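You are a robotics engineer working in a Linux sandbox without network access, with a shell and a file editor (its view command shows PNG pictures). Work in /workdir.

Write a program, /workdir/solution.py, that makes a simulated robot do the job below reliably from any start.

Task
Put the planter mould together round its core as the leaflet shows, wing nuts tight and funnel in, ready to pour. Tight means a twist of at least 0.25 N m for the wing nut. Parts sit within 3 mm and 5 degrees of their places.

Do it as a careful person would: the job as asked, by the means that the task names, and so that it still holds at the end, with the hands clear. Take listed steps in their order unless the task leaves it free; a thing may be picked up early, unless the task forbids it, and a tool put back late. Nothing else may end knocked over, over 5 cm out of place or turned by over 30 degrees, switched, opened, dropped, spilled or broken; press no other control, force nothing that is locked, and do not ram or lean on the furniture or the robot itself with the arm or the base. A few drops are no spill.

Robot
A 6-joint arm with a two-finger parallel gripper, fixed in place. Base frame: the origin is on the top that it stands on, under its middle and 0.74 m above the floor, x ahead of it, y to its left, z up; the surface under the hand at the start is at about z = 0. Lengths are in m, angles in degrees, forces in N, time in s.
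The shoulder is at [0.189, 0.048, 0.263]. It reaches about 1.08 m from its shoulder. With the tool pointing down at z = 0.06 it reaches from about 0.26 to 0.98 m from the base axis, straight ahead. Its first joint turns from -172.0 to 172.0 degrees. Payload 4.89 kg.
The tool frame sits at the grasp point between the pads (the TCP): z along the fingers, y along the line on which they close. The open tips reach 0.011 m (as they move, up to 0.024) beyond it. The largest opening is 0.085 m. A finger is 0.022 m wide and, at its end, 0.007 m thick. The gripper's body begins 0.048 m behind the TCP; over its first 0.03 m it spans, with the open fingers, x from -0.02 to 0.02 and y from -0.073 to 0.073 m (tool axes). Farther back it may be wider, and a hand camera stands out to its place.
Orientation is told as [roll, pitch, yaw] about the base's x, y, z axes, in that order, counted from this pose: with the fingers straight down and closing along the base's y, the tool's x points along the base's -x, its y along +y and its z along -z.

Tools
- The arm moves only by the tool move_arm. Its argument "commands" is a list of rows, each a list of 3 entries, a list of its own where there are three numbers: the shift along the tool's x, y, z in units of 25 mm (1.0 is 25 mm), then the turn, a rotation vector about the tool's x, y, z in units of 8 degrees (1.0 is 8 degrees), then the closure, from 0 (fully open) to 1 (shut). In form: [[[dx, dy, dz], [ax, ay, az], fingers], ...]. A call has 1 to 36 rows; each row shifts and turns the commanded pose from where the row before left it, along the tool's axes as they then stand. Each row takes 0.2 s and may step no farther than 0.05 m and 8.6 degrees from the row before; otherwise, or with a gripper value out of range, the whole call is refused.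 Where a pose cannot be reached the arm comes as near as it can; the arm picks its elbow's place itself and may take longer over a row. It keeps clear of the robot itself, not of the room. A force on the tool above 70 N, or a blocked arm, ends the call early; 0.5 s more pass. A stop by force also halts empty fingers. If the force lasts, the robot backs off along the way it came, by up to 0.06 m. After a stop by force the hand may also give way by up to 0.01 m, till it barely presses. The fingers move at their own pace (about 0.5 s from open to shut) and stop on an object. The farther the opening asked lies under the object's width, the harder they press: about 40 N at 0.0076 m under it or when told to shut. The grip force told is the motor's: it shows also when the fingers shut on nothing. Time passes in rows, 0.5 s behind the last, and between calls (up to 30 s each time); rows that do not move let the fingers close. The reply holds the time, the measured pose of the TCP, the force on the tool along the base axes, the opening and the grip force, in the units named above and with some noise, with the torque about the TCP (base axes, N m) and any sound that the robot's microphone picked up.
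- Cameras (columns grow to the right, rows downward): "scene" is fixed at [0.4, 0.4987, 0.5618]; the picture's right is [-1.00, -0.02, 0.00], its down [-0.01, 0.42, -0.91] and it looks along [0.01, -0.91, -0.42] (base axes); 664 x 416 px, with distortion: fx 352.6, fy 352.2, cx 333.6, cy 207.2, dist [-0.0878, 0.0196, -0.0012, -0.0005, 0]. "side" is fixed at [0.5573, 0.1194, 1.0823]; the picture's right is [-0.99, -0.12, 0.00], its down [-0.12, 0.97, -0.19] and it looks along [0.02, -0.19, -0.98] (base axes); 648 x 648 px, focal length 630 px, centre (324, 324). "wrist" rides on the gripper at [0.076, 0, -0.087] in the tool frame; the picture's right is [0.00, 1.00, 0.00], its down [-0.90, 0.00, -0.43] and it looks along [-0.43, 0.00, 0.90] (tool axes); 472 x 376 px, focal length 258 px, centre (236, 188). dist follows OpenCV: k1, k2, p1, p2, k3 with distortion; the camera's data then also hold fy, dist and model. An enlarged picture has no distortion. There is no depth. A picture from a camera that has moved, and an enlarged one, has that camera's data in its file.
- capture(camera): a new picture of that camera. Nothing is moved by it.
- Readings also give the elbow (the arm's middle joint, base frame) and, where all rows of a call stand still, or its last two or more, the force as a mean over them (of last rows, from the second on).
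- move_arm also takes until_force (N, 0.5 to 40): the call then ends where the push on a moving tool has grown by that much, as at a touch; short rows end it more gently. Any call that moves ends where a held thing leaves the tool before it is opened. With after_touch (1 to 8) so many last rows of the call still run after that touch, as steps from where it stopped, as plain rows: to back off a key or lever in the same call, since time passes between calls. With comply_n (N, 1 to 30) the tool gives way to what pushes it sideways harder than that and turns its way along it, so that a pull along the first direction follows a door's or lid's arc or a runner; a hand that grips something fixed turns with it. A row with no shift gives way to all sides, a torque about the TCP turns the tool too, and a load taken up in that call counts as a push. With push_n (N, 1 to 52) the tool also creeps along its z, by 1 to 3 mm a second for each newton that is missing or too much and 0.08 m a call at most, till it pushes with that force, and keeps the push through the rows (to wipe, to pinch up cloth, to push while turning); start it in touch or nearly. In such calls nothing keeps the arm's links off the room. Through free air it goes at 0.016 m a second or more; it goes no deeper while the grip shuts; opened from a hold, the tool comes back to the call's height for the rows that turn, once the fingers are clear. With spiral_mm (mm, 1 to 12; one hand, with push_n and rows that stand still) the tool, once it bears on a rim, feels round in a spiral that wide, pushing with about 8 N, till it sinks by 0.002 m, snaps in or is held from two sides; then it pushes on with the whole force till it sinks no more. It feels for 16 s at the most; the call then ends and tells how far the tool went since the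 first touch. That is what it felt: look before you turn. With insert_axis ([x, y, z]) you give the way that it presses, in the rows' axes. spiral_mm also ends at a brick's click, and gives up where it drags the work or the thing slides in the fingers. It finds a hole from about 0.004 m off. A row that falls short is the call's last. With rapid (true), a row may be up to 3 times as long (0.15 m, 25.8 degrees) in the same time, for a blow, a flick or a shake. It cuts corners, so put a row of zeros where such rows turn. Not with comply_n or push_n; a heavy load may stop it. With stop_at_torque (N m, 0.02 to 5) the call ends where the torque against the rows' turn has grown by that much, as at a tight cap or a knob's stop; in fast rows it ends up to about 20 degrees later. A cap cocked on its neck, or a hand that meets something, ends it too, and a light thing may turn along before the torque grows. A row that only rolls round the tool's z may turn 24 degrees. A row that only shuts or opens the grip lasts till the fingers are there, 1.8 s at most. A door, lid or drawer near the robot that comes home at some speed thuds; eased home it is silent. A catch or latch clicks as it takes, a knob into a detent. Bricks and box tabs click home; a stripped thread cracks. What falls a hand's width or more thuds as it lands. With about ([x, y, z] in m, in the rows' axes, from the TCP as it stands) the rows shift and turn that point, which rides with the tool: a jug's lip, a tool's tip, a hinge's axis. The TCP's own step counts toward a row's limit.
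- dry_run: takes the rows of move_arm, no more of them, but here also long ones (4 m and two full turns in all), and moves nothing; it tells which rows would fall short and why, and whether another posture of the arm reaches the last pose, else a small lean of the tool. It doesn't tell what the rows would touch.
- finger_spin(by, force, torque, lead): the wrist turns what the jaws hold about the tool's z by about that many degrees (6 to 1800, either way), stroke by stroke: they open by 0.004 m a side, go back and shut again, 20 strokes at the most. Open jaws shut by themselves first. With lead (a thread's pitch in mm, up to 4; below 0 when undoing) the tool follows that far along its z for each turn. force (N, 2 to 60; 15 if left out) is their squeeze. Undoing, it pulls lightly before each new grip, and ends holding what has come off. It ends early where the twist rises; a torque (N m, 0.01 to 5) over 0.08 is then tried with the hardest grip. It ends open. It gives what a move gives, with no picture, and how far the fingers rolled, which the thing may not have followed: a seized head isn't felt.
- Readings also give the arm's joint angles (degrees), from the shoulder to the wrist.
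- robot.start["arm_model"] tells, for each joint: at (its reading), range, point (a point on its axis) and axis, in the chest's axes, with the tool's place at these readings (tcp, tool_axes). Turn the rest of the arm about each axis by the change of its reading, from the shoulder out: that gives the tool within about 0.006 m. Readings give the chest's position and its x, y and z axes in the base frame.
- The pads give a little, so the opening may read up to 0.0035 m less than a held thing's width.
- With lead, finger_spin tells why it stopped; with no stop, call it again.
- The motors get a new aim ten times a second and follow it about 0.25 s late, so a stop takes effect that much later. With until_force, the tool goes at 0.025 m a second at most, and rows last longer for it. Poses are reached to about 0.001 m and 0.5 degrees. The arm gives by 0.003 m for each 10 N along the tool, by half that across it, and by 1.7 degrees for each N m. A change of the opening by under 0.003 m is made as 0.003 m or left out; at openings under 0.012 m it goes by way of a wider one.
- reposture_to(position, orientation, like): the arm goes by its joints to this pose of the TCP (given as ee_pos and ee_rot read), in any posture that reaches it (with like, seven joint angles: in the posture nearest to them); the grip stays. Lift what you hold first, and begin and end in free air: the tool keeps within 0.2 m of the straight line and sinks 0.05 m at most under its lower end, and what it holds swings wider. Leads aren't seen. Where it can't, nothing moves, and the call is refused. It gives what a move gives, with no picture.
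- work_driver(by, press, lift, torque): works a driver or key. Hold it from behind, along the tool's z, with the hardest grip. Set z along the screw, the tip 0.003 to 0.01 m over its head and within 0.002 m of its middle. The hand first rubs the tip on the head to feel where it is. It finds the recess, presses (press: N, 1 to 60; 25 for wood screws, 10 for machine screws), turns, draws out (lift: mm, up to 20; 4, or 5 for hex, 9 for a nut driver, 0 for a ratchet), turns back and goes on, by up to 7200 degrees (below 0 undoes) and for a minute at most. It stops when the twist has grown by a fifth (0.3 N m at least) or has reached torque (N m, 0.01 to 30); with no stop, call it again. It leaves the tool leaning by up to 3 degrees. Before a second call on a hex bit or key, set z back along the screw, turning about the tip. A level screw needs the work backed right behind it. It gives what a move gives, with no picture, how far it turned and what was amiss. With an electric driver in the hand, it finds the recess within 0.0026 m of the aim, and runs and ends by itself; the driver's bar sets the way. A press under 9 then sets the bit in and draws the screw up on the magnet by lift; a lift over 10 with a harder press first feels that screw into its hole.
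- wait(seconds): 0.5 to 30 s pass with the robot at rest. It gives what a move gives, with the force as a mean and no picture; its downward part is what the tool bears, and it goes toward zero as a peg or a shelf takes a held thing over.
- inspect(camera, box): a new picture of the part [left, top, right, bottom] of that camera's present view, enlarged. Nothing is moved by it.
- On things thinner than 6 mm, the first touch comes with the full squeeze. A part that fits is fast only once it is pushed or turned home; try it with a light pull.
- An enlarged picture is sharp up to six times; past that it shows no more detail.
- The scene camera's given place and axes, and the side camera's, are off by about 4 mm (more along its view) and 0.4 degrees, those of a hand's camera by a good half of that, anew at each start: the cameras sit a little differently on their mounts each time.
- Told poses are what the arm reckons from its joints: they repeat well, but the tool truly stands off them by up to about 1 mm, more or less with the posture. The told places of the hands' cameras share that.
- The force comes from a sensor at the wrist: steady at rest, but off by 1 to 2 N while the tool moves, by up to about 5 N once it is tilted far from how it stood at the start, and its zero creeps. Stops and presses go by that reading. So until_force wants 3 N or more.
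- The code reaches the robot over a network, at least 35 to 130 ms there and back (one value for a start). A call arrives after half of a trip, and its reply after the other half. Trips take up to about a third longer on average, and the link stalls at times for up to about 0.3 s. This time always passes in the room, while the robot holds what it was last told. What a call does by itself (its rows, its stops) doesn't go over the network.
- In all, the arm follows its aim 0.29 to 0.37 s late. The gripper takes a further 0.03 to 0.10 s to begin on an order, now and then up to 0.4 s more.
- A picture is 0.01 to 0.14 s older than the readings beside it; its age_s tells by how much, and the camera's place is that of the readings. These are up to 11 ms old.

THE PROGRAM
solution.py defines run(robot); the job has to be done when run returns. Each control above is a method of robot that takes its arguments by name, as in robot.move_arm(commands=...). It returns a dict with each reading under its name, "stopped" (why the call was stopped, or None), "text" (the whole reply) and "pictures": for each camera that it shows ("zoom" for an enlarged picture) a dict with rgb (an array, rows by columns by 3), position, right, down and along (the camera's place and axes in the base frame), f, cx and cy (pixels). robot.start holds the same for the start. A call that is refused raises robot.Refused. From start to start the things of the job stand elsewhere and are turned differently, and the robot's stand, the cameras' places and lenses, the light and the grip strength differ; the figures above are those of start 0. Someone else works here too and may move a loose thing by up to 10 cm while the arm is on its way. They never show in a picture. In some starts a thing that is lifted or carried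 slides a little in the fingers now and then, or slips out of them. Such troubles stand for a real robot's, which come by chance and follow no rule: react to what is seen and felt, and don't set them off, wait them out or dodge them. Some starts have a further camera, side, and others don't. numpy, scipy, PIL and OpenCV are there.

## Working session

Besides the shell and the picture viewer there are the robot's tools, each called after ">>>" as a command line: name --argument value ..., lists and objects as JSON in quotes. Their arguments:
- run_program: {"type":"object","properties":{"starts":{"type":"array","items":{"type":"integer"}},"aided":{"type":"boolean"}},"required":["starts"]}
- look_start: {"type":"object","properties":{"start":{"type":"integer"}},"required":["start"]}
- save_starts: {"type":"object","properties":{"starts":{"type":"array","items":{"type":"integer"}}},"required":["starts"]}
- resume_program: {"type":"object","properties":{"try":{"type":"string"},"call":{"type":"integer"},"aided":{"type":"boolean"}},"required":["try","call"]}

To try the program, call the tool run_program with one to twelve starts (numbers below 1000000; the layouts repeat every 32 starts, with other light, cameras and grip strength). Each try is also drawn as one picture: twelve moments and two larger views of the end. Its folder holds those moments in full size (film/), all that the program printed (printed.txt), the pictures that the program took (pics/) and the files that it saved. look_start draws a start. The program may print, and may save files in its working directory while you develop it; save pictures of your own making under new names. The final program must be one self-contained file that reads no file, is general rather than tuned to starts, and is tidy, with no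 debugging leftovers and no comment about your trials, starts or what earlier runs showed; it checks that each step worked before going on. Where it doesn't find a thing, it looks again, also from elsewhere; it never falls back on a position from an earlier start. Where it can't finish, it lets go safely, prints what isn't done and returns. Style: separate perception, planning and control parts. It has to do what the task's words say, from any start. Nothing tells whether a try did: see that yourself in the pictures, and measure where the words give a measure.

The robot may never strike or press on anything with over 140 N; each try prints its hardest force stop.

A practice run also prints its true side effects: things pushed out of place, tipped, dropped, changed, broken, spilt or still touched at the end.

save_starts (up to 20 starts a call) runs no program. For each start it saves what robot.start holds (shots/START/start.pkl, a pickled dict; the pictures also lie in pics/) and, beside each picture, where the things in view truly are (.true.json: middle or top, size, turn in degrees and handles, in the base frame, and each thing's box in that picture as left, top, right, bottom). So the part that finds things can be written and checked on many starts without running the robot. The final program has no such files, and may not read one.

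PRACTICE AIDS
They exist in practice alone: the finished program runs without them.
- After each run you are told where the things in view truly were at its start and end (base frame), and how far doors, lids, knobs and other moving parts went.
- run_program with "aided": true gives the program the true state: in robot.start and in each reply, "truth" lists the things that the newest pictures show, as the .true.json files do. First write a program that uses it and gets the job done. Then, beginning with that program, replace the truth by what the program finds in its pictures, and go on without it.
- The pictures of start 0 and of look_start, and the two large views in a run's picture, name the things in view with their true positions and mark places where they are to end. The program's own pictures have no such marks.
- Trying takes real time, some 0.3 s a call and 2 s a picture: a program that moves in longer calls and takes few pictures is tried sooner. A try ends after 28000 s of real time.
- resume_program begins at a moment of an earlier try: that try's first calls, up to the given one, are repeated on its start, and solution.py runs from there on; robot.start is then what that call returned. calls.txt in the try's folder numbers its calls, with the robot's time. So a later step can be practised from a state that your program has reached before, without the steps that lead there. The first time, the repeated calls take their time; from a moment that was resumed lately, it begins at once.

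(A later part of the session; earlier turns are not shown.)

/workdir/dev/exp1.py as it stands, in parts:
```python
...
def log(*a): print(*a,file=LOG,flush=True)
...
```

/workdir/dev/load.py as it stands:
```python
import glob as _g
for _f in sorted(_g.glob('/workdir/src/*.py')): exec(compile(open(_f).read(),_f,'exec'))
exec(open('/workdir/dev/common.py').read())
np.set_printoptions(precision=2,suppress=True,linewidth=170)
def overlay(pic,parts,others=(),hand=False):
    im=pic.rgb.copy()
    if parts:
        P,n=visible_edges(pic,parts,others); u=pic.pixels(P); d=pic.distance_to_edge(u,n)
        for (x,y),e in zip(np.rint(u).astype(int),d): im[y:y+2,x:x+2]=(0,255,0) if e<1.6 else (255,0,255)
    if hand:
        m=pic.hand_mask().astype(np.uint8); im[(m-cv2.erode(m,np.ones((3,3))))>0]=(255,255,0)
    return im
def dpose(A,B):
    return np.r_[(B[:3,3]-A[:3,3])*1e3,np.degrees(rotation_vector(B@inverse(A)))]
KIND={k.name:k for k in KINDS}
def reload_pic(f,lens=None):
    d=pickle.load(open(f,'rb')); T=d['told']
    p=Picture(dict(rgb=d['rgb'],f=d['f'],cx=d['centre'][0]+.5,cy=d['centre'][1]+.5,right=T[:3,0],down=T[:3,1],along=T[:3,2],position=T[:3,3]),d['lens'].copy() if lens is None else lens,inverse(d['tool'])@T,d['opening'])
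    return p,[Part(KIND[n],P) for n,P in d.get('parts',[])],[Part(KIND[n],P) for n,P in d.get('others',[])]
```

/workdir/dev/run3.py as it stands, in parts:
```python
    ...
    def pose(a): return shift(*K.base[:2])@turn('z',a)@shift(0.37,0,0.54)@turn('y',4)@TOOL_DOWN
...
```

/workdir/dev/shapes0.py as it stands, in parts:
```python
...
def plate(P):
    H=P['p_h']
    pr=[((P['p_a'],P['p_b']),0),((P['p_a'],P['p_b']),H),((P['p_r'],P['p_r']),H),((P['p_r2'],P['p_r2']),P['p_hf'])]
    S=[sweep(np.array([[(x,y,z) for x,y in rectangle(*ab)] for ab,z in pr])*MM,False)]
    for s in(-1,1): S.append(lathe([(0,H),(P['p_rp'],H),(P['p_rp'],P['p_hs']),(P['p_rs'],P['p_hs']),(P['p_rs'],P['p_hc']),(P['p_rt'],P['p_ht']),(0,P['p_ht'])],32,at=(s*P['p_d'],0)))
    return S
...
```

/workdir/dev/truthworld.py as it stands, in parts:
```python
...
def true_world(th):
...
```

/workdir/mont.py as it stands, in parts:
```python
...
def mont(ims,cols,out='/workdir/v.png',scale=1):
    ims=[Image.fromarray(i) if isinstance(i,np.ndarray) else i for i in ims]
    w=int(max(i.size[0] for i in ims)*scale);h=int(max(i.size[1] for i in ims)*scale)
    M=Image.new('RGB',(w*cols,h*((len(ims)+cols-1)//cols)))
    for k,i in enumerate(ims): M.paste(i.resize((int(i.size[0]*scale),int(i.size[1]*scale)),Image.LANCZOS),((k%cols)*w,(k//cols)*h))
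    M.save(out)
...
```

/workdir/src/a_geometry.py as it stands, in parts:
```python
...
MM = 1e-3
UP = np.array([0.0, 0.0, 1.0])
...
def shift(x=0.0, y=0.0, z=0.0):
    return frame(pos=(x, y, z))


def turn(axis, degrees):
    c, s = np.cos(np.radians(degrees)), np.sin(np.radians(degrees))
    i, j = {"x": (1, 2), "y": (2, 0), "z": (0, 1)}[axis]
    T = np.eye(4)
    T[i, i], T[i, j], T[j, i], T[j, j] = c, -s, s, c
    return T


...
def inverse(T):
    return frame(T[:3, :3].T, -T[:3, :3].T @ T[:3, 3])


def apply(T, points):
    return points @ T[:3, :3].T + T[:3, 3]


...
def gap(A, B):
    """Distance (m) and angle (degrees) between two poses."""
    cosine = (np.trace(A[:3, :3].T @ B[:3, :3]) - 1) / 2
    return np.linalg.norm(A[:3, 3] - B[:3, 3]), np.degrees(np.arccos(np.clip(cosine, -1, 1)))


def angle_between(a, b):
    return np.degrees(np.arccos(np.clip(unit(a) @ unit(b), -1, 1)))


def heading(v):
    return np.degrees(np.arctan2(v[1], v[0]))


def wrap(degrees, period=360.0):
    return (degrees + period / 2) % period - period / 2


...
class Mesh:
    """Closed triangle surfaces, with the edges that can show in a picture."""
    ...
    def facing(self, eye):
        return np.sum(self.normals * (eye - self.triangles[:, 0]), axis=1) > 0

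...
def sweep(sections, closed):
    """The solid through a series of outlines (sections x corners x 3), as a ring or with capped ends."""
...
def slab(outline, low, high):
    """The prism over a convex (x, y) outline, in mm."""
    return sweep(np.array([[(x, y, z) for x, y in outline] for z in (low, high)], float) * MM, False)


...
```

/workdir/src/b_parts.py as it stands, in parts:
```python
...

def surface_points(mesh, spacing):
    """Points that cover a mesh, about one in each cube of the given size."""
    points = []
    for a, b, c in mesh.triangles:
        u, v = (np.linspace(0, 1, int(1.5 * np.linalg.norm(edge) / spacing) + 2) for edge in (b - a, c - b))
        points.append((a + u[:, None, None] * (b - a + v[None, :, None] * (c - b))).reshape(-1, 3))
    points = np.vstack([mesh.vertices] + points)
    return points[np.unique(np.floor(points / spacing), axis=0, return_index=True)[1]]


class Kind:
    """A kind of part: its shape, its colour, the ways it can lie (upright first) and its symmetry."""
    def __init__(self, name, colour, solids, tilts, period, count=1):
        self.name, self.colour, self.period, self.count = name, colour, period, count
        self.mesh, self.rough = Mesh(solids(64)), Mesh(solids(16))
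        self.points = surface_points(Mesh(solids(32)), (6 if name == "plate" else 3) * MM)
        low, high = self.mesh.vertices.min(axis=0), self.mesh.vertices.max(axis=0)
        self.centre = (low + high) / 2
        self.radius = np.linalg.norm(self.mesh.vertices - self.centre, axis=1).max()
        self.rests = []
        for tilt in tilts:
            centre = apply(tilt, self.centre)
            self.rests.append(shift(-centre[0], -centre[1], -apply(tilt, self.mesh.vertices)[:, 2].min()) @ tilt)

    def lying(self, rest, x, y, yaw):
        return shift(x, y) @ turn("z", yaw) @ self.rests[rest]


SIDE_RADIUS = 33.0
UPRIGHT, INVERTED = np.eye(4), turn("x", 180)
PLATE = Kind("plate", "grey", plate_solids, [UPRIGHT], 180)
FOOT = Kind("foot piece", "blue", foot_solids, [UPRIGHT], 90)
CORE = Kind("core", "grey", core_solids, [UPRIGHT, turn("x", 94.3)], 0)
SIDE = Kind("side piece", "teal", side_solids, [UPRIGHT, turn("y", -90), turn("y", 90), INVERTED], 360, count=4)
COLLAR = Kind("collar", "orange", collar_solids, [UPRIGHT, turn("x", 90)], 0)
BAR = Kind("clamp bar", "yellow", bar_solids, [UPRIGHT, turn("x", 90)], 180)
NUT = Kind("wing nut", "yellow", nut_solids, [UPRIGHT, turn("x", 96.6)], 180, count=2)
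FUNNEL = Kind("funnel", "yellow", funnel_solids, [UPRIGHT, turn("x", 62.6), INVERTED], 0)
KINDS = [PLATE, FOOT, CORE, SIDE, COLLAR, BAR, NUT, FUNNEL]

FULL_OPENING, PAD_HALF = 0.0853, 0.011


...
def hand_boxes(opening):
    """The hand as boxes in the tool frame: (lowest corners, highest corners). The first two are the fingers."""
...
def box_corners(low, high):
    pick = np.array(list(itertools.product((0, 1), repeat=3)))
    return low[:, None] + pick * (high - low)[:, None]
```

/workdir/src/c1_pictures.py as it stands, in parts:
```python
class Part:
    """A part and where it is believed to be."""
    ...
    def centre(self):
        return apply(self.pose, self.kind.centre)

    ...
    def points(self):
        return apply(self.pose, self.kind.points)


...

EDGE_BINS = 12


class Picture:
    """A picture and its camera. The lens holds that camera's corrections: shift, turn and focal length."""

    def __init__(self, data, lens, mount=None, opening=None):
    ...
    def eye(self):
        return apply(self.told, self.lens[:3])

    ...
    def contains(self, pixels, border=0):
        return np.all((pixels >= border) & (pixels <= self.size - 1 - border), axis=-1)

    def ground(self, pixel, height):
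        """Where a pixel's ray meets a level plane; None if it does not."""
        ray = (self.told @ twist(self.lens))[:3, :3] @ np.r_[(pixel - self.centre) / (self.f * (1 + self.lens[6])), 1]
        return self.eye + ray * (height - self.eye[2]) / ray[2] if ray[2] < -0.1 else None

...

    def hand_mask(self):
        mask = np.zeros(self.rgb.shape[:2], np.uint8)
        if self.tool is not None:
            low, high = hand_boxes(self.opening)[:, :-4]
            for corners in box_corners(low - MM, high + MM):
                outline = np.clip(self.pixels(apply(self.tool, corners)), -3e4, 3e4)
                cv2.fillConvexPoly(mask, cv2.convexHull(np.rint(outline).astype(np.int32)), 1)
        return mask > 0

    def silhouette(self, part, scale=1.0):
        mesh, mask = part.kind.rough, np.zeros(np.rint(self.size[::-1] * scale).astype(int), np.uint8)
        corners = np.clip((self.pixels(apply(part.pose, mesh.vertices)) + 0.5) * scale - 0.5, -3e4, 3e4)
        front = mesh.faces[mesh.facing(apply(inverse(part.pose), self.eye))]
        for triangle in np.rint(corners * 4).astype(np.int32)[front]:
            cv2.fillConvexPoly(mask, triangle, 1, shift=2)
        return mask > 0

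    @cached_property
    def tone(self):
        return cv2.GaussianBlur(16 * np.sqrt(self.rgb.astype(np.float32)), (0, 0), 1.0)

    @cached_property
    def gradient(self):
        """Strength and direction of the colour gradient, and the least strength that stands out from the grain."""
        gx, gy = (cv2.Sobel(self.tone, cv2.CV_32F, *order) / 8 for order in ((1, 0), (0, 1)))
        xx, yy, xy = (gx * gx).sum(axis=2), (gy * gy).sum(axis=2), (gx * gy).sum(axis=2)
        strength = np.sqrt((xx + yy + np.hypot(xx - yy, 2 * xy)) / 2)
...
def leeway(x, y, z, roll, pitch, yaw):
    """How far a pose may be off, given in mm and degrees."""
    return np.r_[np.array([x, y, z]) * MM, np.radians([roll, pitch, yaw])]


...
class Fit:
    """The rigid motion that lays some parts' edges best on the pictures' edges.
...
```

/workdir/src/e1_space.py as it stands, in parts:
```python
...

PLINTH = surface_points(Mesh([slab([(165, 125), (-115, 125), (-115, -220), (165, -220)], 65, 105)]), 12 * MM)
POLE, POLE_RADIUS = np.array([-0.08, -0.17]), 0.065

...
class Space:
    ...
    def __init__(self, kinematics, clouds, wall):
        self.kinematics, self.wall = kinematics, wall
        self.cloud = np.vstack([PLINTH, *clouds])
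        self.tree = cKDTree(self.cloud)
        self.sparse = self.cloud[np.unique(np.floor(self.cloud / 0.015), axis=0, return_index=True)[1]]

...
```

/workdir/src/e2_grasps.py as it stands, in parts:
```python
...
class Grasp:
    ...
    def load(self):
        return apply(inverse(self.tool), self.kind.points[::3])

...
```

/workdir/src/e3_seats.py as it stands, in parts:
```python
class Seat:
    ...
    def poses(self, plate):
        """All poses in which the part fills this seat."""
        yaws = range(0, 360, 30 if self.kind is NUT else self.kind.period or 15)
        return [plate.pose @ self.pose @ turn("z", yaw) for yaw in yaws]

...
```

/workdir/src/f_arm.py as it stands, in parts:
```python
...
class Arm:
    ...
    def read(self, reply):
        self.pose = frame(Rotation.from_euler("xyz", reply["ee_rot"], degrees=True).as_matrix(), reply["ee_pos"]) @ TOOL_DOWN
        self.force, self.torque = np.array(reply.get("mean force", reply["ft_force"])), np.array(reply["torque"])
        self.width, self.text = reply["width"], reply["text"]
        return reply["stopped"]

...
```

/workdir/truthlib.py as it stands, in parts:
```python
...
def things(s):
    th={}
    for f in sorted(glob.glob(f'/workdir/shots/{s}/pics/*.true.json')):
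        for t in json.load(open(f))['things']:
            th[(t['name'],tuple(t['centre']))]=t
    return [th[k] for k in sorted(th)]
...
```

View /workdir/v.png

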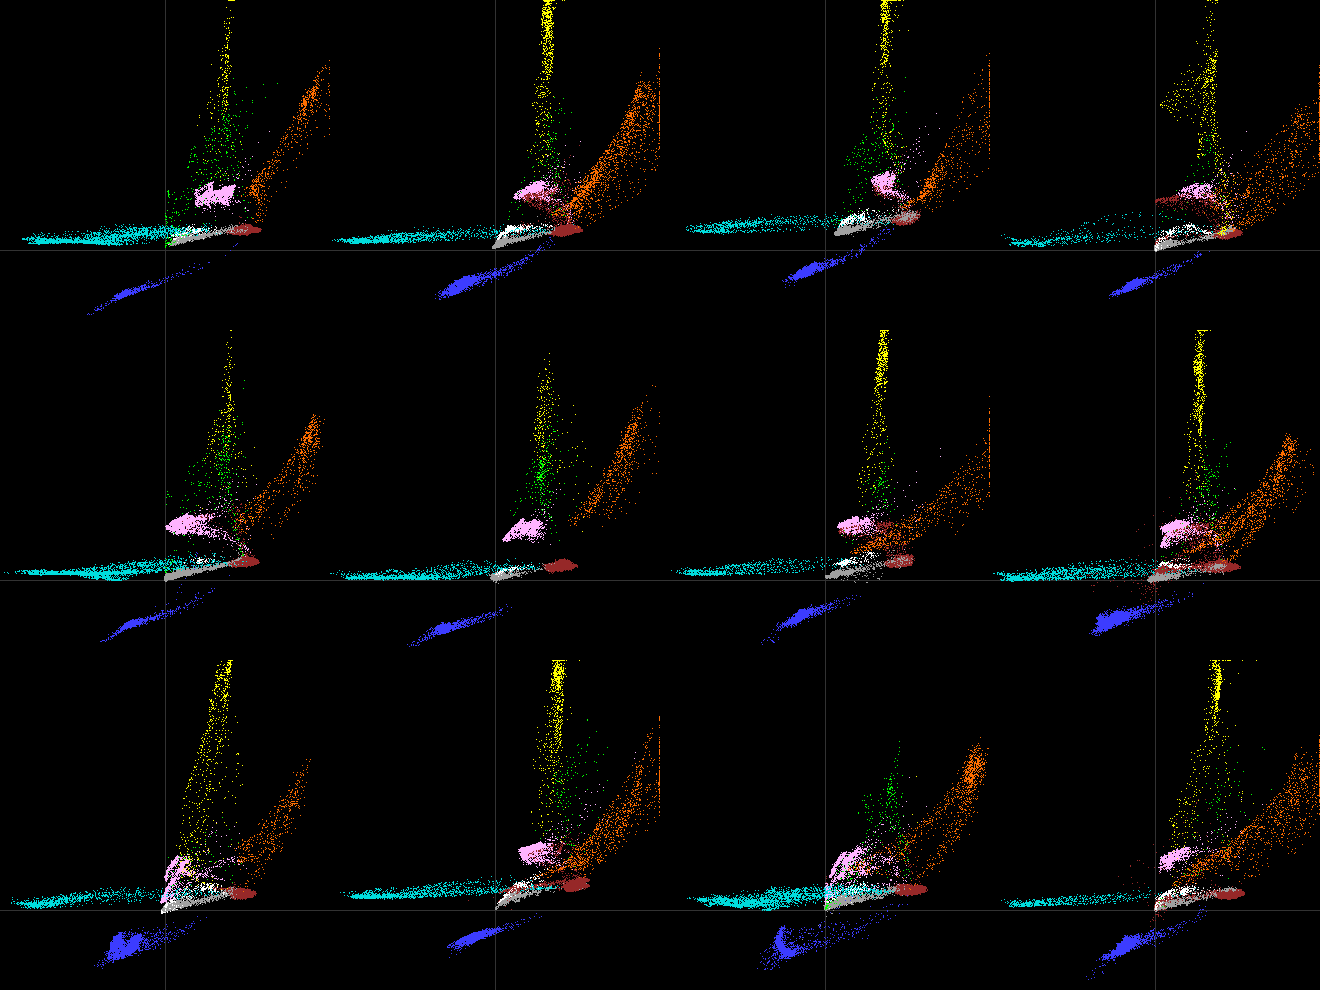

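View /workdir/v2.png

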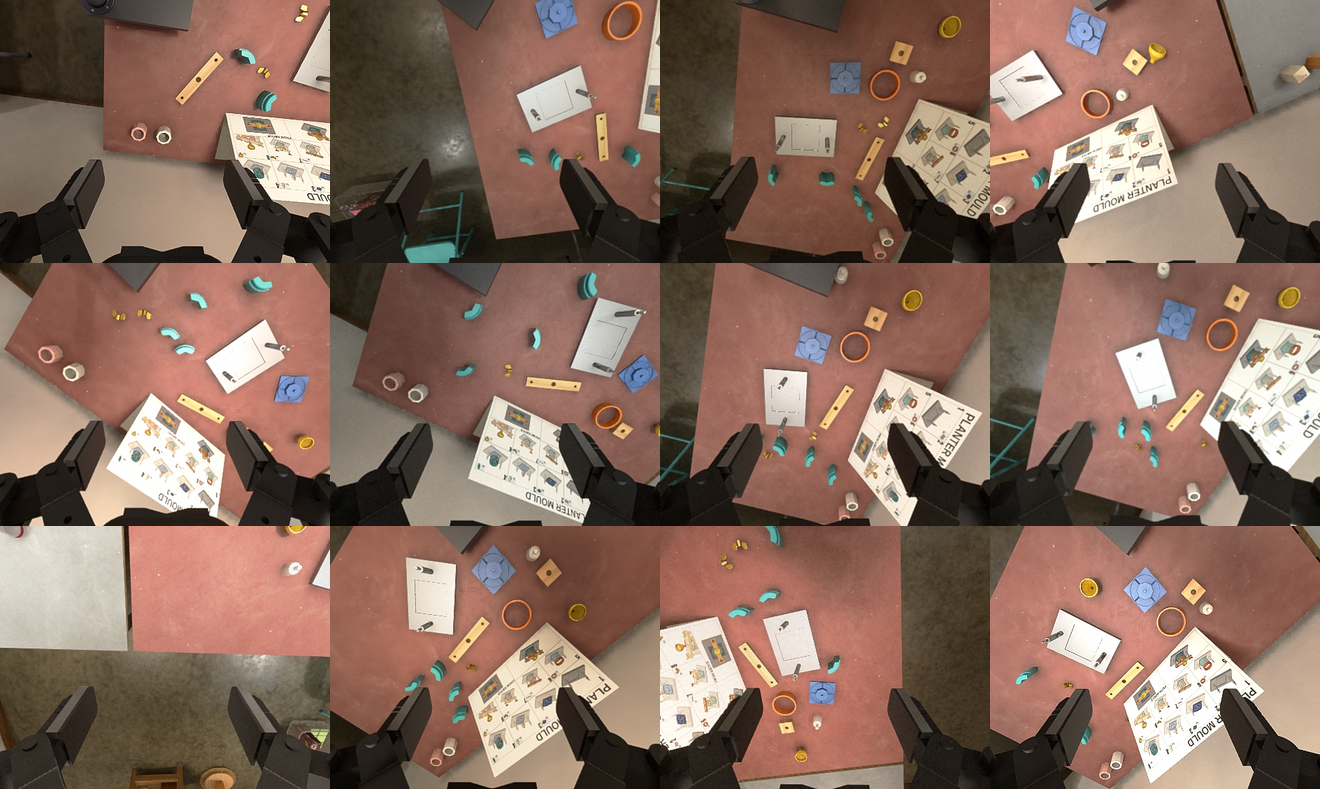

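```bash
cd /workdir && python3 - <<'E'
p='src/b_parts.py'; s=open(p).read()
s=s.replace('''def surface_points(''','''def leaflet_solids(_):
    return [sweep(np.array([[(x, 0, 0), (x, 153.5, 265), (x, 193, 0)] for x in (-210, 210)]) * MM, False)]


def surface_points(''')
s=s.replace('''        self.points = surface_points(Mesh(solids(32)), (6 if name == "plate" else 3) * MM)
        low, high = self.mesh.vertices.min(axis=0), self.mesh.vertices.max(axis=0)
        self.centre = (low + high) / 2
        self.radius = np.linalg.norm(self.mesh.vertices - self.centre, axis=1).max()
''','''        self.centre = (self.mesh.vertices.min(axis=0) + self.mesh.vertices.max(axis=0)) / 2
        self.radius = np.linalg.norm(self.mesh.vertices - self.centre, axis=1).max()
        self.points = surface_points(Mesh(solids(32)), np.interp(self.radius, [0.1, 0.14, 0.27], [3, 6, 8]) * MM)
''')
s=s.replace('Kind("clamp bar", "yellow"','Kind("clamp bar", "wood"').replace('Kind("wing nut", "yellow"','Kind("wing nut", "brass"')
s=s.replace('''KINDS = [PLATE, FOOT, CORE, SIDE, COLLAR, BAR, NUT, FUNNEL]
''','''KINDS = [PLATE, FOOT, CORE, SIDE, COLLAR, BAR, NUT, FUNNEL]
LEAFLET = Kind("leaflet", "grey", leaflet_solids, [UPRIGHT], 360)
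PLINTH = Mesh([slab([(165, 125), (-115, 125), (-115, -220), (165, -220)], 65, 105)])
''')
s=s.replace('''        return shift(x, y) @ turn("z", yaw) @ self.rests[rest]
''','''        return shift(x, y) @ turn("z", yaw) @ self.rests[rest]

    def span(self, rest):
        """After how many degrees of yaw the part looks the same again as it lies; 0 if it always does."""
        return self.period if abs(self.rests[rest][2, 2]) > 0.999 else 360
''')
open(p,'w').write(s)
p='src/e1_space.py'; s=open(p).read()
s=s.replace('''PLINTH = surface_points(Mesh([slab([(165, 125), (-115, 125), (-115, -220), (165, -220)], 65, 105)]), 12 * MM)
''','''PLINTH_POINTS = surface_points(PLINTH, 12 * MM)
''').replace("np.vstack([PLINTH, *clouds])","np.vstack([PLINTH_POINTS, *clouds])")
open(p,'w').write(s)
p='src/c1_pictures.py'; s=open(p).read()
a=s.index("    def hand_mask(self):"); b=s.index("    @cached_property\n    def tone")
s=s[:a]+'''    def mask_of(self, polygons, scale=1.0):
        """The pixels that convex bodies cover, each given by its corners."""
        mask = np.zeros(np.rint(self.size[::-1] * scale).astype(int), np.uint8)
        corners = np.clip((self.pixels(polygons) + 0.5) * scale - 0.5, -3e4, 3e4)
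        for outline in np.rint(corners * 4).astype(np.int32):
            cv2.fillConvexPoly(mask, cv2.convexHull(outline) if len(outline) > 3 else outline, 1, shift=2)
        return mask > 0

    def hand_mask(self):
        low, high = hand_boxes(self.opening)[:, :-4]
        return self.mask_of(apply(self.tool, box_corners(low - MM, high + MM)))

    def silhouette(self, part, scale=1.0):
        mesh = part.kind.rough
        return self.mask_of(apply(part.pose, mesh.triangles[mesh.facing(apply(inverse(part.pose), self.eye))]), scale)

    def pixels_per_metre(self, point):
        return self.f / np.linalg.norm(point - self.eye)

    @cached_property
    def hues(self):
        """log(red / green) and log(green / blue), counted from the table top's, and where that top shows."""
        light = np.log(cv2.GaussianBlur(self.rgb.astype(np.float32), (0, 0), 0.8) + 8)
        u, v = light[..., 0] - light[..., 1], light[..., 1] - light[..., 2]
        reddish = (u > 0.2) & (u - v > 0.1) & (v < 0.5 * u + 0.03) & (v > -0.1)
        table = (np.median(u[reddish]), np.median(v[reddish])) if reddish.mean() > 0.03 else TABLE_HUE
        u, v = u - table[0], v - table[1]
        bare = (np.hypot(u / 0.14, (v - 0.25 * u) / 0.07) < 1).astype(np.float32)
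        usual = cv2.blur(bare * light[..., 1], (121, 121)) / (cv2.blur(bare, (121, 121)) + 1e-6)
        return u, v, cv2.medianBlur((bare * (light[..., 1] < usual + 0.3)).astype(np.uint8), 3) > 0

    @property
    def bare(self):
        return self.hues[2]

    def coloured(self, colour):
        (u, v, bare), (u0, u1, v0, v1) = self.hues, COLOURS[colour]
        return ~bare & (u0 < u) & (u < u1) & (v0 < v) & (v < v1)

'''+s[b:]
s=s.replace('''EDGE_BINS = 12
''','''EDGE_BINS = 12
TABLE_HUE = (0.38, 0.12)
COLOURS = {"grey": (-0.55, -0.1, -0.2, 0.12), "teal": (-9, -0.45, -0.2, 0.2), "blue": (-9, -0.2, -9, -0.18),
           "orange": (0, 9, 0.08, 9), "wood": (-0.45, 0.03, 0.05, 0.45), "brass": (-0.4, 0.12, 0.15, 9),
           "yellow": (-0.35, 0.05, 0.45, 9)}
''')
open(p,'w').write(s)
E
cat > src/c2_recognition.py <<'E'


# ======================================================================================
# Perception: telling parts by their colour and outline
# ======================================================================================

def widened(mask, pixels):
    return cv2.distanceTransform((~mask).astype(np.uint8), cv2.DIST_L2, 3) <= pixels


def hidden_by(picture, parts):
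    """The pixels that the hand, the robot's plinth or some parts take up, with a seam round them."""
    mask = picture.hand_mask() | picture.mask_of(PLINTH.vertices[None])
    for part in parts:
        if picture.contains(picture.pixels(part.points[::20])).any():
            mask |= widened(picture.silhouette(part), 1 + 3 * MM * picture.pixels_per_metre(part.centre))
    return mask


def evidence(picture, kind, hidden):
    """For each pixel: how much it speaks for a part of this kind, whether it shows, whether it has the kind's colour."""
    own = picture.coloured(kind.colour) & ~hidden
    return np.dstack([0.5 * own + 0.5 * (~picture.bare & ~hidden), ~hidden, own]).astype(np.float32)


def likeness(picture, part, hidden):
    """How well a part's silhouette matches the colours (0 to 1); None if too little of the part shows."""
    inside = picture.silhouette(part)
    around = widened(inside, 8 * MM * picture.pixels_per_metre(part.centre)) & ~inside
    maps = evidence(picture, part.kind, hidden)
    credit, shown, _ = maps[inside].sum(axis=0)
    if shown * picture.contains(picture.pixels(part.points[::5])).mean() <= 0.55 * inside.sum():
        return None
    return credit / (shown + maps[around, 2].sum())


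def guesses(picture, kind, blob, hidden):
    """Slides the kind's silhouettes over a blob: (match, part) for each way that it may lie on the table."""
    pixel = np.argwhere(blob).mean(axis=0)[::-1]
    place = picture.ground(pixel, kind.centre[2])
    if place is None:
        return []
    scale = min(1.0, 28 / (kind.radius * picture.pixels_per_metre(place)))
    size = np.rint(picture.size * scale).astype(int)
    maps = cv2.resize(evidence(picture, kind, hidden | ~widened(blob, 4)), size, interpolation=cv2.INTER_AREA)
    maps[..., 1] = cv2.resize((~hidden).astype(np.float32), size, interpolation=cv2.INTER_AREA)
    seam, found = int(8 * MM * picture.pixels_per_metre(place) * scale) + 1, []
    for rest in range(len(kind.rests)):
        height = apply(kind.rests[rest], kind.centre)[2]
        place = picture.ground(pixel, height)
        for yaw in range(0, kind.span(rest) or 1, 5 if kind.radius > 0.09 else 15):
            inside = picture.silhouette(Part(kind, kind.lying(rest, *place[:2], yaw)), scale)
            if not inside.any() or maps[..., 2].sum() < 0.12 * inside.sum():
                break
            around = widened(inside, seam) & ~inside
            x, y, w, h = cv2.boundingRect((inside | around).astype(np.uint8))
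            kernels = [mask[y:y + h, x:x + w].astype(np.float32) for mask in (inside, inside, around)]
            credit, shown, spill = (cv2.filter2D(maps[..., k], -1, kernels[k], borderType=cv2.BORDER_CONSTANT)
                                    for k in range(3))
            match = credit / (np.maximum(shown, 0.8 * inside.sum()) + spill)
            _, best, _, at = cv2.minMaxLoc(match)
            moved_to = picture.ground(pixel + (np.array(at) - (x + w // 2, y + h // 2)) / scale, height)
            if moved_to is not None:
                found.append((best, Part(kind, kind.lying(rest, *moved_to[:2], yaw))))
    return found


def on_table(distance, degrees, part):
    """The leeway of a part that lies on the table."""
    round_about = part.kind.period == 0 and abs(part.pose[2, 2]) > 0.999
    return leeway(distance, distance, 0.7, 0, 0, 0 if round_about else degrees)


def recognise(picture, blob, hidden, others, kinds):
    """The part that explains a blob best, with the grade of that explanation; (0, None) if none does."""
    found = sorted((guess for kind in kinds for guess in guesses(picture, kind, blob, hidden)), key=lambda g: -g[0])
    tried, best = [], (0.0, None)
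    for match, part in found:
        if match < max(0.45, found[0][0] - 0.15) or len(tried) == 6:
            break
        if all(other.kind is not part.kind or gap(other.pose, part.pose)[1] > 20 for other in tried):
            tried.append(part)
            fit = Fit([part], [picture], on_table(3, 6, part), others)
            part = Part(part.kind, fit.poses[0])
            grade = fit.score * (likeness(picture, part, hidden) or 0)
            best = max(best, (grade, part), key=lambda entry: entry[0])
    return best
E
cat > src/c3_world.py <<'E'


# ======================================================================================
# Perception: the map of the table and what is known to be on it
# ======================================================================================

class Floor:
    """A grid over the table top that tells where it has been seen bare and where something unknown stands."""

    CELL, HALF, CLUTTER_HEIGHT = 0.005, 1.3, 0.06

    def __init__(self):
        steps = np.arange(-self.HALF, self.HALF, self.CELL)
        self.cells = np.stack(np.meshgrid(steps, steps, 0.0), axis=-1)[:, :, 0]
        self.bare, self.foreign = np.zeros((2, len(steps), len(steps)), bool)
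        self.outline = np.zeros((0, 2))

    def cells_of(self, picture, mask):
        pixels = picture.pixels(self.cells).astype(np.float32)
        return cv2.remap(mask.astype(np.uint8), pixels, None, cv2.INTER_NEAREST) > 0

    def add_bare(self, picture):
        self.bare |= self.cells_of(picture, ~widened(~picture.bare | picture.hand_mask(), 1))
        self.foreign &= ~self.bare

    def add_foreign(self, picture, unknown, known):
        self.foreign &= ~self.cells_of(picture, known)
        self.foreign |= self.cells_of(picture, unknown) & ~self.bare

    def trace_outline(self):
        solid = cv2.morphologyEx(self.bare.astype(np.uint8), cv2.MORPH_OPEN, np.ones((9, 9))) > 0
        if solid.any():
            self.outline = cv2.convexHull(self.cells[solid, :2].astype(np.float32))[:, 0]

    def depth(self, point):
        """How far inside the table's outline a point lies."""
        return cv2.pointPolygonTest(self.outline, (float(point[0]), float(point[1])), True) if len(self.outline) else -1

    def inside(self, margin):
        mask = np.zeros(self.bare.shape, np.uint8)
        cv2.fillConvexPoly(mask, np.rint((self.outline + self.HALF) / self.CELL).astype(np.int32), 1)
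        return ~widened(mask == 0, margin / self.CELL)

    def region(self, picture):
        """The pixels in which something on the table may show."""
        sight = cv2.convexHull(self.cells[self.inside(0.012) & self.cells_of(picture, np.ones_like(picture.bare))][:, :2]
                               .astype(np.float32))
        if sight is None:
            return np.zeros_like(picture.bare)
        return picture.mask_of(np.c_[sight[:, 0], np.zeros(len(sight))][None])

    def clutter(self):
        """Points that fill the room above whatever is unknown."""
        spots = self.cells[cv2.morphologyEx(self.foreign.astype(np.uint8), cv2.MORPH_OPEN, np.ones((3, 3))) > 0]
        return np.vstack([spots + height * UP for height in np.linspace(0.01, self.CLUTTER_HEIGHT, 6)])

    def leaflet(self):
        """The leaflet stands where a straight edge of its width parts bare table from hidden table; None if nowhere."""
        bare, hidden = self.bare.astype(np.float32), (self.inside(0.01) & ~self.bare).astype(np.float32)
        half, best = LEAFLET.mesh.vertices[:, 0].max(), (0.7, None)
        strips = [(bare, 0.35, (-half, half), (-0.02, 0)), (hidden, 0.2, (-half, half), (0, 0.02)),
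                  (hidden, 0.25, (-half, half), (0.02, 0.12)),
                  (bare, 0.1, (half, half + 0.025), (0, 0.025)), (bare, 0.1, (-half - 0.025, -half), (0, 0.025))]
        steps = np.arange(-50, 51) * self.CELL
        grid = np.stack(np.meshgrid(steps, steps, 0.0), axis=-1)[:, :, 0]
        for yaw in range(0, 360, 2):
            x, y, _ = apply(turn("z", -yaw), grid).transpose(2, 0, 1)
            masks = [(x0 < x) & (x < x1) & (y0 < y) & (y < y1) for _, _, (x0, x1), (y0, y1) in strips]
            match = sum(cv2.filter2D(layer, -1, sum(strip[1] * mask / mask.sum() for strip, mask in zip(strips, masks)
                                                    if strip[0] is layer)) for layer in (bare, hidden))
            _, top, _, (column, row) = cv2.minMaxLoc(match)
            if top > best[0]:
                best = (top, Part(LEAFLET, shift(*self.cells[row, column]) @ turn("z", yaw)))
        return best[1]

    def wall(self, leaflet):
        """The table's edge behind the leaflet, as (normal, offset)."""
        normals = [(turn("z", yaw) @ leaflet.pose)[:3, 1] for yaw in np.arange(-12, 12.1, 0.5)]
        normal = min(normals, key=lambda n: np.max((self.outline - leaflet.centre[:2]) @ n[:2]))
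        return normal, max(np.max(self.outline @ normal[:2]), np.max(leaflet.points @ normal))
E
cat > /tmp/a.py <<'E'
exec(open('dev/load.py').read())
ims=[]
for s in (0,1,2,6,9,11,12,14,16,19,22,30):
    P=[reload_pic(f)[0] for f in sorted(glob.glob(f'runs/017_start{s}/o*survey.pkl'))]; F=Floor(); t0=time.time()
    for p in P: F.add_bare(p); F.trace_outline()
    t1=time.time(); lf=F.leaflet(); t2=time.time()
    tr=[t for t in things(s) if t['name']=='leaflet']; T=shift(*tr[0]['centre'][:2])@turn('z',tr[0]['yaw'])@shift(y=-0.0965) if tr else None
    e=dpose(np.eye(4),inverse(T)@lf.pose)[[0,1,5]] if tr else None
    f=Fit([lf],P,leeway(10,6,0,0,0,1.5)); lf.pose=f.poses[0]; n,o=F.wall(lf)
    print(s,'%.1f %.1f'%(t1-t0,t2-t1),e,'%.2f'%f.score,dpose(np.eye(4),inverse(T)@lf.pose)[[0,1,5]] if tr else None,'wall az %.1f d %.3f behind %.3f'%(heading(n),o-n[0]*0.06,o-n@lf.pose[:3,3]))
    im=np.dstack([F.bare*150,F.inside(0.01)*80,F.bare*0]).astype(np.uint8); c=np.rint((lf.points[lf.points[:,2]<0.003][:,:2]+1.3)/0.005).astype(int); im[c[:,1],c[:,0],2]=255
    x,y,w,h=cv2.boundingRect(F.bare.astype(np.uint8)); ims.append(np.ascontiguousarray(im[y:y+h,x:x+w][::-1][:330,:330]))
mont(ims,4)
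E
python3 /tmp/a.py
```

```text
0 0.1 5.2 [-4.56 -5.4  -0.  ] 0.86 [-0.91 -2.2   0.14] wall az -82.9 d 0.702 behind 0.211
1 0.1 5.3 [ 3.12 -1.04 -0.  ] 0.83 [-0.96 -4.08 -0.19] wall az 43.8 d 0.667 behind 0.227
2 0.0 5.2 [-5.17 -8.61 -1.  ] 0.83 [-1.01 -5.03 -0.68] wall az -9.7 d 0.719 behind 0.220
6 0.0 5.2 [ 2.71 -1.47 -1.  ] 0.85 [ 2.01  2.01 -0.66] wall az -2.2 d 0.606 behind 0.202
9 0.1 5.2 [-7.  -4.5  0. ] 0.88 [-2.41 -0.75 -0.44] wall az -80.4 d 0.748 behind 0.227
11 0.0 5.1 [ 6.43 -5.79  2.  ] 0.93 [ 0.08 -0.14 -0.2 ] wall az -81.7 d 0.755 behind 0.216
12 0.0 5.0 [ 2.07 -2.89 -0.  ] 0.85 [-0.2   1.03  0.74] wall az -7.3 d 0.674 behind 0.232
14 0.1 4.9 [3.71 0.15 1.  ] 0.87 [-3.49 -1.12 -0.56] wall az 45.4 d 0.662 behind 0.242
16 0.1 4.9 None 0.88 None wall az 175.0 d 0.340 behind 0.198
19 0.1 5.0 [-2.76 -4.47 -1.  ] 0.91 [-0.98  2.33  0.52] wall az -1.0 d 0.648 behind 0.215
22 0.1 4.9 None 0.90 None wall az -77.0 d 0.776 behind 0.232
30 0.1 4.9 [ 4.  -6.5 -0. ] 0.86 [-0.43 -0.27 -0.01] wall az -7.0 d 0.667 behind 0.229
```

View /workdir/v.png

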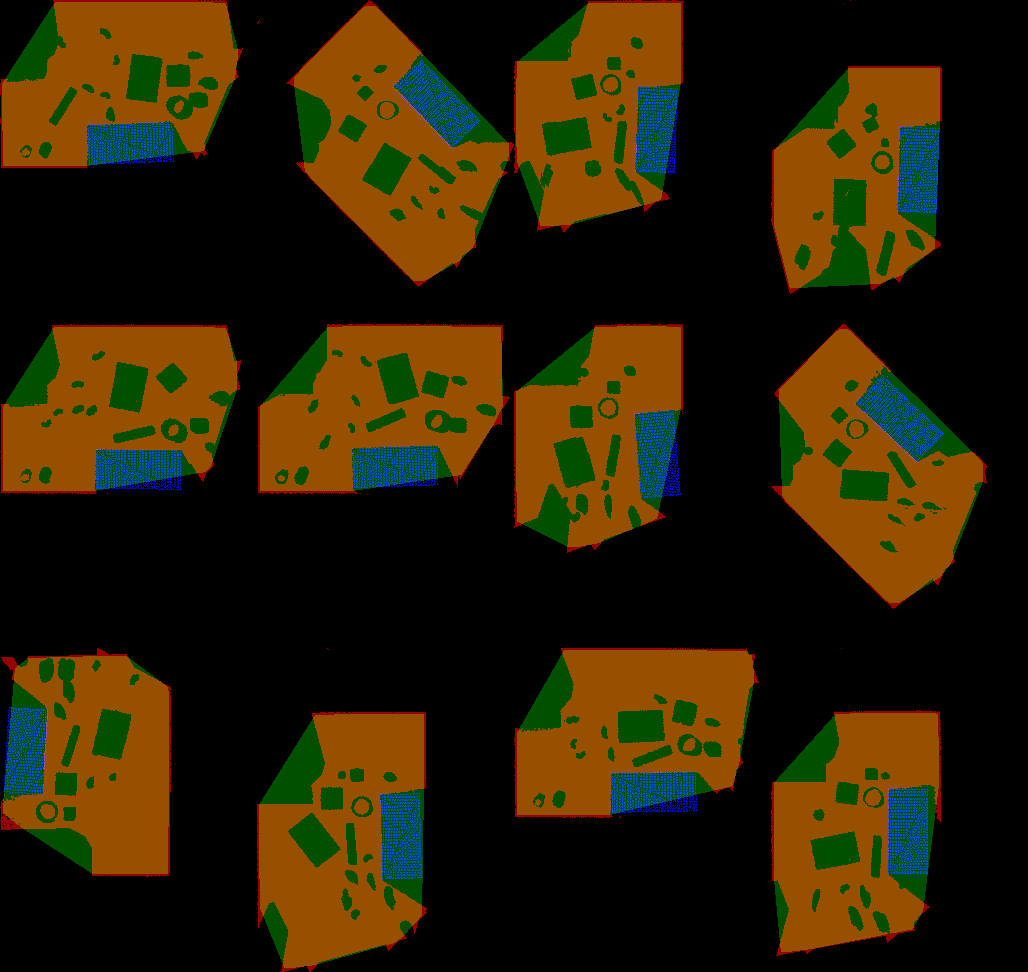

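```bash
cd /workdir && python3 - <<'E'
p='src/c3_world.py'; s=open(p).read()
a=s.index("    def leaflet(self):")
s=s[:a]+'''    def leaflet(self):
        """The leaflet stands where a straight edge of its width parts bare table from hidden table; None if nowhere."""
        left, top, width, height = cv2.boundingRect(self.bare.astype(np.uint8))
        window = np.s_[top:top + height, left:left + width]
        bare, hidden = (mask[window].astype(np.float32) for mask in (self.bare, self.inside(0.01) & ~self.bare))
        half, best = LEAFLET.mesh.vertices[:, 0].max(), (0.7, None)
        steps = np.arange(-50, 51) * self.CELL
        for yaw in range(0, 360, 3):
            x, y, _ = apply(turn("z", -yaw), np.stack(np.meshgrid(steps, steps, 0.0), axis=-1)[:, :, 0]).transpose(2, 0, 1)
            along, beside = np.abs(x) < half, np.abs(np.abs(x) - half - 0.012) < 0.012
            front, flanks, edge, back = (mask / mask.sum() for mask in (
                along & (np.abs(y + 0.01) < 0.01), beside & (np.abs(y - 0.012) < 0.012),
                along & (np.abs(y - 0.01) < 0.01), along & (np.abs(y - 0.07) < 0.05)))
            match = cv2.filter2D(bare, -1, 0.35 * front + 0.2 * flanks) + cv2.filter2D(hidden, -1, 0.2 * edge + 0.25 * back)
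            _, peak, _, (column, row) = cv2.minMaxLoc(match)
            if peak > best[0]:
                best = (peak, Part(LEAFLET, shift(*self.cells[window][row, column]) @ turn("z", yaw)))
        return best[1]

    def wall(self, leaflet):
        """The table's edge behind the leaflet, as (normal, offset); it runs square to the longest edge seen."""
        corners = cv2.approxPolyDP(self.outline, 0.008, True)[:, 0]
        sides = sorted(corners - np.roll(corners, 1, axis=0), key=lambda side: -np.linalg.norm(side))
        skews = [wrap(heading(side) - heading(leaflet.pose[:3, 1]), 90) for side in sides]
        normal = (turn("z", next((skew for skew in skews if abs(skew) < 10), 0)) @ leaflet.pose)[:3, 1]
        return normal, np.max(leaflet.points @ normal)

    def near(self, point, radius):
        return np.linalg.norm(self.cells[..., :2] - point[:2], axis=2) < radius


class World:
    """What is known to stand on the table: the leaflet, the plate with what is seated on it, and the loose parts."""

    GOOD = 0.45

    def __init__(self):
        self.floor, self.wall = Floor(), (np.array([1.0, 0.0, 0.0]), 9.0)
        self.leaflet, self.plate, self.plate_lost = None, None, True
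        self.seated, self.loose = [], []

    @property
    def mould(self):
        if self.plate is None:
            return []
        return [self.plate] + [Part(kind, self.plate.pose @ pose) for kind, pose in self.seated]

    def things(self, but=None):
        return [part for part in (self.leaflet, *self.mould, *self.loose) if part is not None and part is not but]

    def clouds(self, but=None):
        return [self.floor.clutter()] + [part.points for part in self.things(but)]

    def place_leaflet(self, pictures):
        self.leaflet = self.leaflet or self.floor.leaflet()
        if self.leaflet:
            self.leaflet.pose = Fit([self.leaflet], pictures, leeway(8, 6, 0, 0, 0, 1.5), self.loose).poses[0]
            self.wall = self.floor.wall(self.leaflet)

    def observe(self, eyes):
        """Takes a picture: forgets the parts that are gone from their places, and names what is not yet explained."""
        picture = eyes.wide()
        self.floor.add_bare(picture)
        self.floor.trace_outline()
        self.loose = [part for part in self.loose if not self._gone(picture, part)]
        self.plate_lost = self.plate_lost or self._gone(picture, self.plate)
        region = self.floor.region(picture)
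        blobs = blobs_of(picture, region & ~hidden_by(picture, self._sure()))
        for blob in blobs:
            if np.sum(blob & ~hidden_by(picture, self._sure())) > 0.3 * blob.sum():
                self._identify(eyes, picture, blob)
        known = hidden_by(picture, self._sure())
        self.floor.add_foreign(picture, sum(blobs_of(picture, region & ~known), np.zeros_like(known)),
                               known & ~picture.hand_mask())

    def _sure(self):
        return [part for part in (self.leaflet, *self.loose) if part] if self.plate_lost else self.things()

    def _gone(self, picture, part):
        match = likeness(picture, part, hidden_by(picture, self.things(but=part)))
        return match is not None and match < 0.55

    def _identify(self, eyes, wide, blob):
        pixels = np.argwhere(blob)[:, ::-1]
        picture = eyes.enlarged(pixels, 6 + 0.1 * np.ptp(pixels))
        ratio = picture.f / wide.f
        placing = np.c_[ratio * np.eye(2), picture.centre - ratio * wide.centre]
        blob = cv2.warpAffine(widened(blob, 2).astype(np.uint8), placing, tuple(picture.size.tolist())) > 0
        for _ in range(4):
            hidden = hidden_by(picture, self._sure())
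            rest = sum(blobs_of(picture, blob & ~hidden), np.zeros_like(blob))
            if not rest.any():
                return
            grade, part = recognise(picture, rest, hidden, self._sure(), KINDS[:1] if self.plate_lost else KINDS[1:])
            if grade < self.GOOD:
                return
            if part.kind is PLATE:
                if self.plate and gap(self.plate.pose, part.pose)[1] > 90:
                    part.pose = part.pose @ turn("z", 180)
                self.plate, self.plate_lost = part, False
                return
            self.loose.append(part)
'''
open(p,'w').write(s)
p='src/c2_recognition.py'; s=open(p).read()
s=s.replace('''def evidence(''','''def blobs_of(picture, region):
    """The patches in a region that are not bare table and are large enough to be a part, largest first."""
    mask = cv2.morphologyEx((region & ~picture.bare).astype(np.uint8), cv2.MORPH_OPEN, np.ones((2, 2)))
    count, labels, stats, centres = cv2.connectedComponentsWithStats(mask)
    blobs = []
    for label in sorted(range(1, count), key=lambda label: -stats[label, cv2.CC_STAT_AREA]):
        place = picture.ground(centres[label], 0.0)
        if place is not None and stats[label, cv2.CC_STAT_AREA] > (14 * MM * picture.pixels_per_metre(place)) ** 2:
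            blobs.append(labels == label)
    return blobs


def evidence(''')
open(p,'w').write(s)
E
cat > dev/t_rec.py <<'E'
exec(open('dev/load.py').read())
class Fake:
    def __init__(s,p): s.p=p
    def wide(s): return s.p
    def enlarged(s,px,extra):
        p=s.p; share=np.max((np.ptp(px,axis=0)+2*extra)/p.size)
        if share>0.85: return p
        size=np.rint(p.size*max(share,0.2)); c=np.clip(np.rint((px.min(0)+px.max(0)-size)/2),0,p.size-size); k=p.size[0]/size[0]
        rgb=cv2.warpAffine(p.rgb,np.c_[k*np.eye(2),k*(0.5-c)-0.5],tuple(p.size.tolist()),flags=cv2.INTER_CUBIC); T=p.told; cc=(p.centre+.5-c)*k
        return Picture(dict(rgb=rgb,f=p.f*k,cx=cc[0],cy=cc[1],right=T[:3,0],down=T[:3,1],along=T[:3,2],position=T[:3,3]),p.lens,inverse(p.tool)@T,p.opening)
_r=recognise; G=[]
def recognise(pic,blob,hidden,others,kinds):
    g,p=_r(pic,blob,hidden,others,kinds)
    if p is not None: G.append((g,p,pic))
    return g,p
bad=[]
for s in map(int,sys.argv[1:]):
    P=[reload_pic(f)[0] for f in sorted(glob.glob(f'runs/017_start{s}/o*survey.pkl'))]; W=World(); t0=time.time(); G.clear()
    for p in P: W.floor.add_bare(p); W.floor.trace_outline()
    W.place_leaflet(P); t1=time.time()
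    for p in P:
        if W.plate_lost: W.observe(Fake(p))
    for p in P: W.observe(Fake(p))
    T,_,_=true_world(things(s)); out=[]
    def match(p):
        c=[q for q in T if q.kind is p.kind and np.linalg.norm(q.centre-p.centre)<0.015]
        if not c: return None
        return 0 if p.kind.period==0 else abs(wrap(heading(c[0].pose[:3,0])-heading(p.pose[:3,0]),p.kind.span(p.kind is NUT)))+angle_between(c[0].pose[2,:3],p.pose[2,:3])
    for g,p,pic in G:
        m=match(p); out.append('%s%s%.0f'%(p.kind.name[:3],'!' if m is None else '~' if m>12 else ':',g*100))
        if (m is None or m>12)==(g>W.GOOD): bad.append(overlay(pic,[p]))
    print(s,'%.1f %.1f'%(t1-t0,time.time()-t1),'wall %.1f'%heading(W.wall[0]),len(W.loose),'missing',[q.kind.name for q in T if not any(p.kind is q.kind and np.linalg.norm(q.centre-p.centre)<0.015 for p in W.things())],' '.join(out),flush=True)
if bad: mont(bad[:20],5,scale=0.55)
E
python3 dev/t_rec.py 0 1 2 6 9 11 12 14 16 19 22 30
```

```text
0 0.9 30.4 wall -90.3 8 missing ['funnel', 'wing nut', 'wing nut'] pla:78 cla:74 foo:64 col!18 sid:66 cor!20 fun:44 sid:50 sid:51 cor:52 win:25 win:38 col!18 cor!20 fun:44 win:25 win:38 cor!20 win:38 win:42 col:42 cor!37 fun:42 sid~57 win:22 win:34 col:46 win!18 win:37 win:25
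1 1.1 30.6 wall 44.2 9 missing ['wing nut', 'wing nut'] pla:53 foo:67 win!13 col:53 cla:41 fun:75 sid:51 cor:68 sid:49 sid:47 sid:48 win:22 cor!17 win:29 cor!5 win!13 cla:41 win:22 cor!17 win:29 cor!5 cla:68 cor!20 win:29 win!11 win:22 win:29 cor!22 cor!24 win!14 win!10 win!9 win!6
2 0.8 32.1 wall -9.6 8 missing ['side piece', 'wing nut', 'wing nut'] pla:79 foo:63 sid:53 cor!17 cla:43 win!17 col:37 fun:41 sid:58 cor:51 win:28 win:19 cla:43 win!17 col:37 fun:41 cor!13 win:28 win:19 cla:63 win!10 col:48 fun:78 sid:47 sid:39 win:28 win:34 win!15 win:27 win:28
6 0.8 23.3 wall -2.2 5 missing ['collar', 'core', 'side piece', 'side piece', 'wing nut', 'wing nut'] pla:75 foo:58 fun:73 win!16 cla:55 col:35 sid:62 sid~45 cor:42 win:29 sid:18 win:21 win!18 col:35 sid~45 cor:42 win:29 sid:18 win:21 win!14 col:33 sid:50 cor:36 col:41 win!14 cor:29
9 0.9 29.8 wall -90.3 7 missing ['collar', 'funnel', 'wing nut', 'wing nut'] pla:62 foo:46 cla:60 col:40 cor!32 sid~57 sid:59 win!12 sid~55 sid:62 fun:41 win:25 win:33 cor:63 col:40 cor!32 win!12 fun:41 win:25 win:33 cor!21 fun:38 win:35 win:39 win!20 cor!16 win!24 win:28 win:36 col:41 win!8
11 0.8 27.8 wall -90.0 8 missing ['funnel', 'wing nut', 'wing nut'] pla:85 foo:48 col:43 cla:65 sid:47 cor!22 sid~57 sid:41 sid:63 fun:39 win:42 win:33 cor!20 col:43 cor!22 sid:41 fun:39 win:42 win:33 cor!20 col:59 win!13 cor!20 sid:51 cor!9 win:33 win!21 cor!22 fun:42 win:40 win:36 cor:48
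12 0.8 21.2 wall 0.4 6 missing ['collar', 'side piece', 'side piece', 'wing nut', 'wing nut'] pla:81 foo:59 cla:57 sid:59 win!21 win!13 col:32 fun:51 sid:48 cor:46 win:28 win!13 col:32 win:28 win~20 win!11 col:44 sid:45 win:30 win:24 col:37 win!10
14 1.0 38.8 wall 45.0 7 missing ['side piece', 'side piece', 'wing nut', 'wing nut'] pla:70 foo:60 cla:40 win!14 col:36 fun:41 sid:39 sid:43 sid:42 sid~23 cor:39 win:24 win:13 cla:40 win!14 col:36 fun:41 sid:39 sid:43 sid:42 sid~23 cor:39 win:24 win:13 cla:58 win!13 col:48 fun:57 cor:48 sid~42 sid:42 sid:47 win:27 win:25 sid:40 sid:41 sid:48 win:25 cor!14 cor!18 win!15 win~18
16 0.8 35.6 wall 179.7 7 missing ['core', 'funnel', 'wing nut', 'wing nut'] pla:81 foo:77 cor!20 fun!39 cor!28 cor:23 win:22 cor!20 fun!39 cor!28 cor:23 win:22 cor:40 win!39 cla:62 win!13 col:55 fun:27 sid:64 sid:56 win!22 sid~25 cor:26 win~20 cor!25 win:15 win!18 sid:69 sid:61 fun!31 cor:26 cor!14 win:19 cor!19
19 0.9 25.8 wall -0.3 9 missing ['wing nut', 'wing nut'] pla:72 foo:66 cla:62 win!19 sid:61 col:38 fun:36 sid:58 sid:55 cor:48 cor!26 win:32 win!19 col:38 fun:36 cor!26 win:32 win!16 col:43 fun:53 sid~29 cor!27 win:36 col:61 win!22 sid:56 win:35 win:25 cor!26 win!12
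22 0.8 30.5 wall -90.3 8 missing ['funnel', 'wing nut', 'wing nut'] pla:67 cor!25 foo:56 col:56 sid:52 sid:55 sid!16 sid:54 cor:49 cor!25 sid!16 cla:65 sid:61 win!11 win:29 win:28 cor!19 win:33 win:35 win!17 cor!18 win:26 win:19 win!14 win!16
30 0.9 21.1 wall -7.2 9 missing ['wing nut', 'wing nut'] pla:57 foo:76 win!18 col:55 cla:67 fun:46 cor:59 sid:67 sid:58 sid:59 sid:51 win:32 win!18 win:32 win!15 win:25 win~15 win!19 win!17
```

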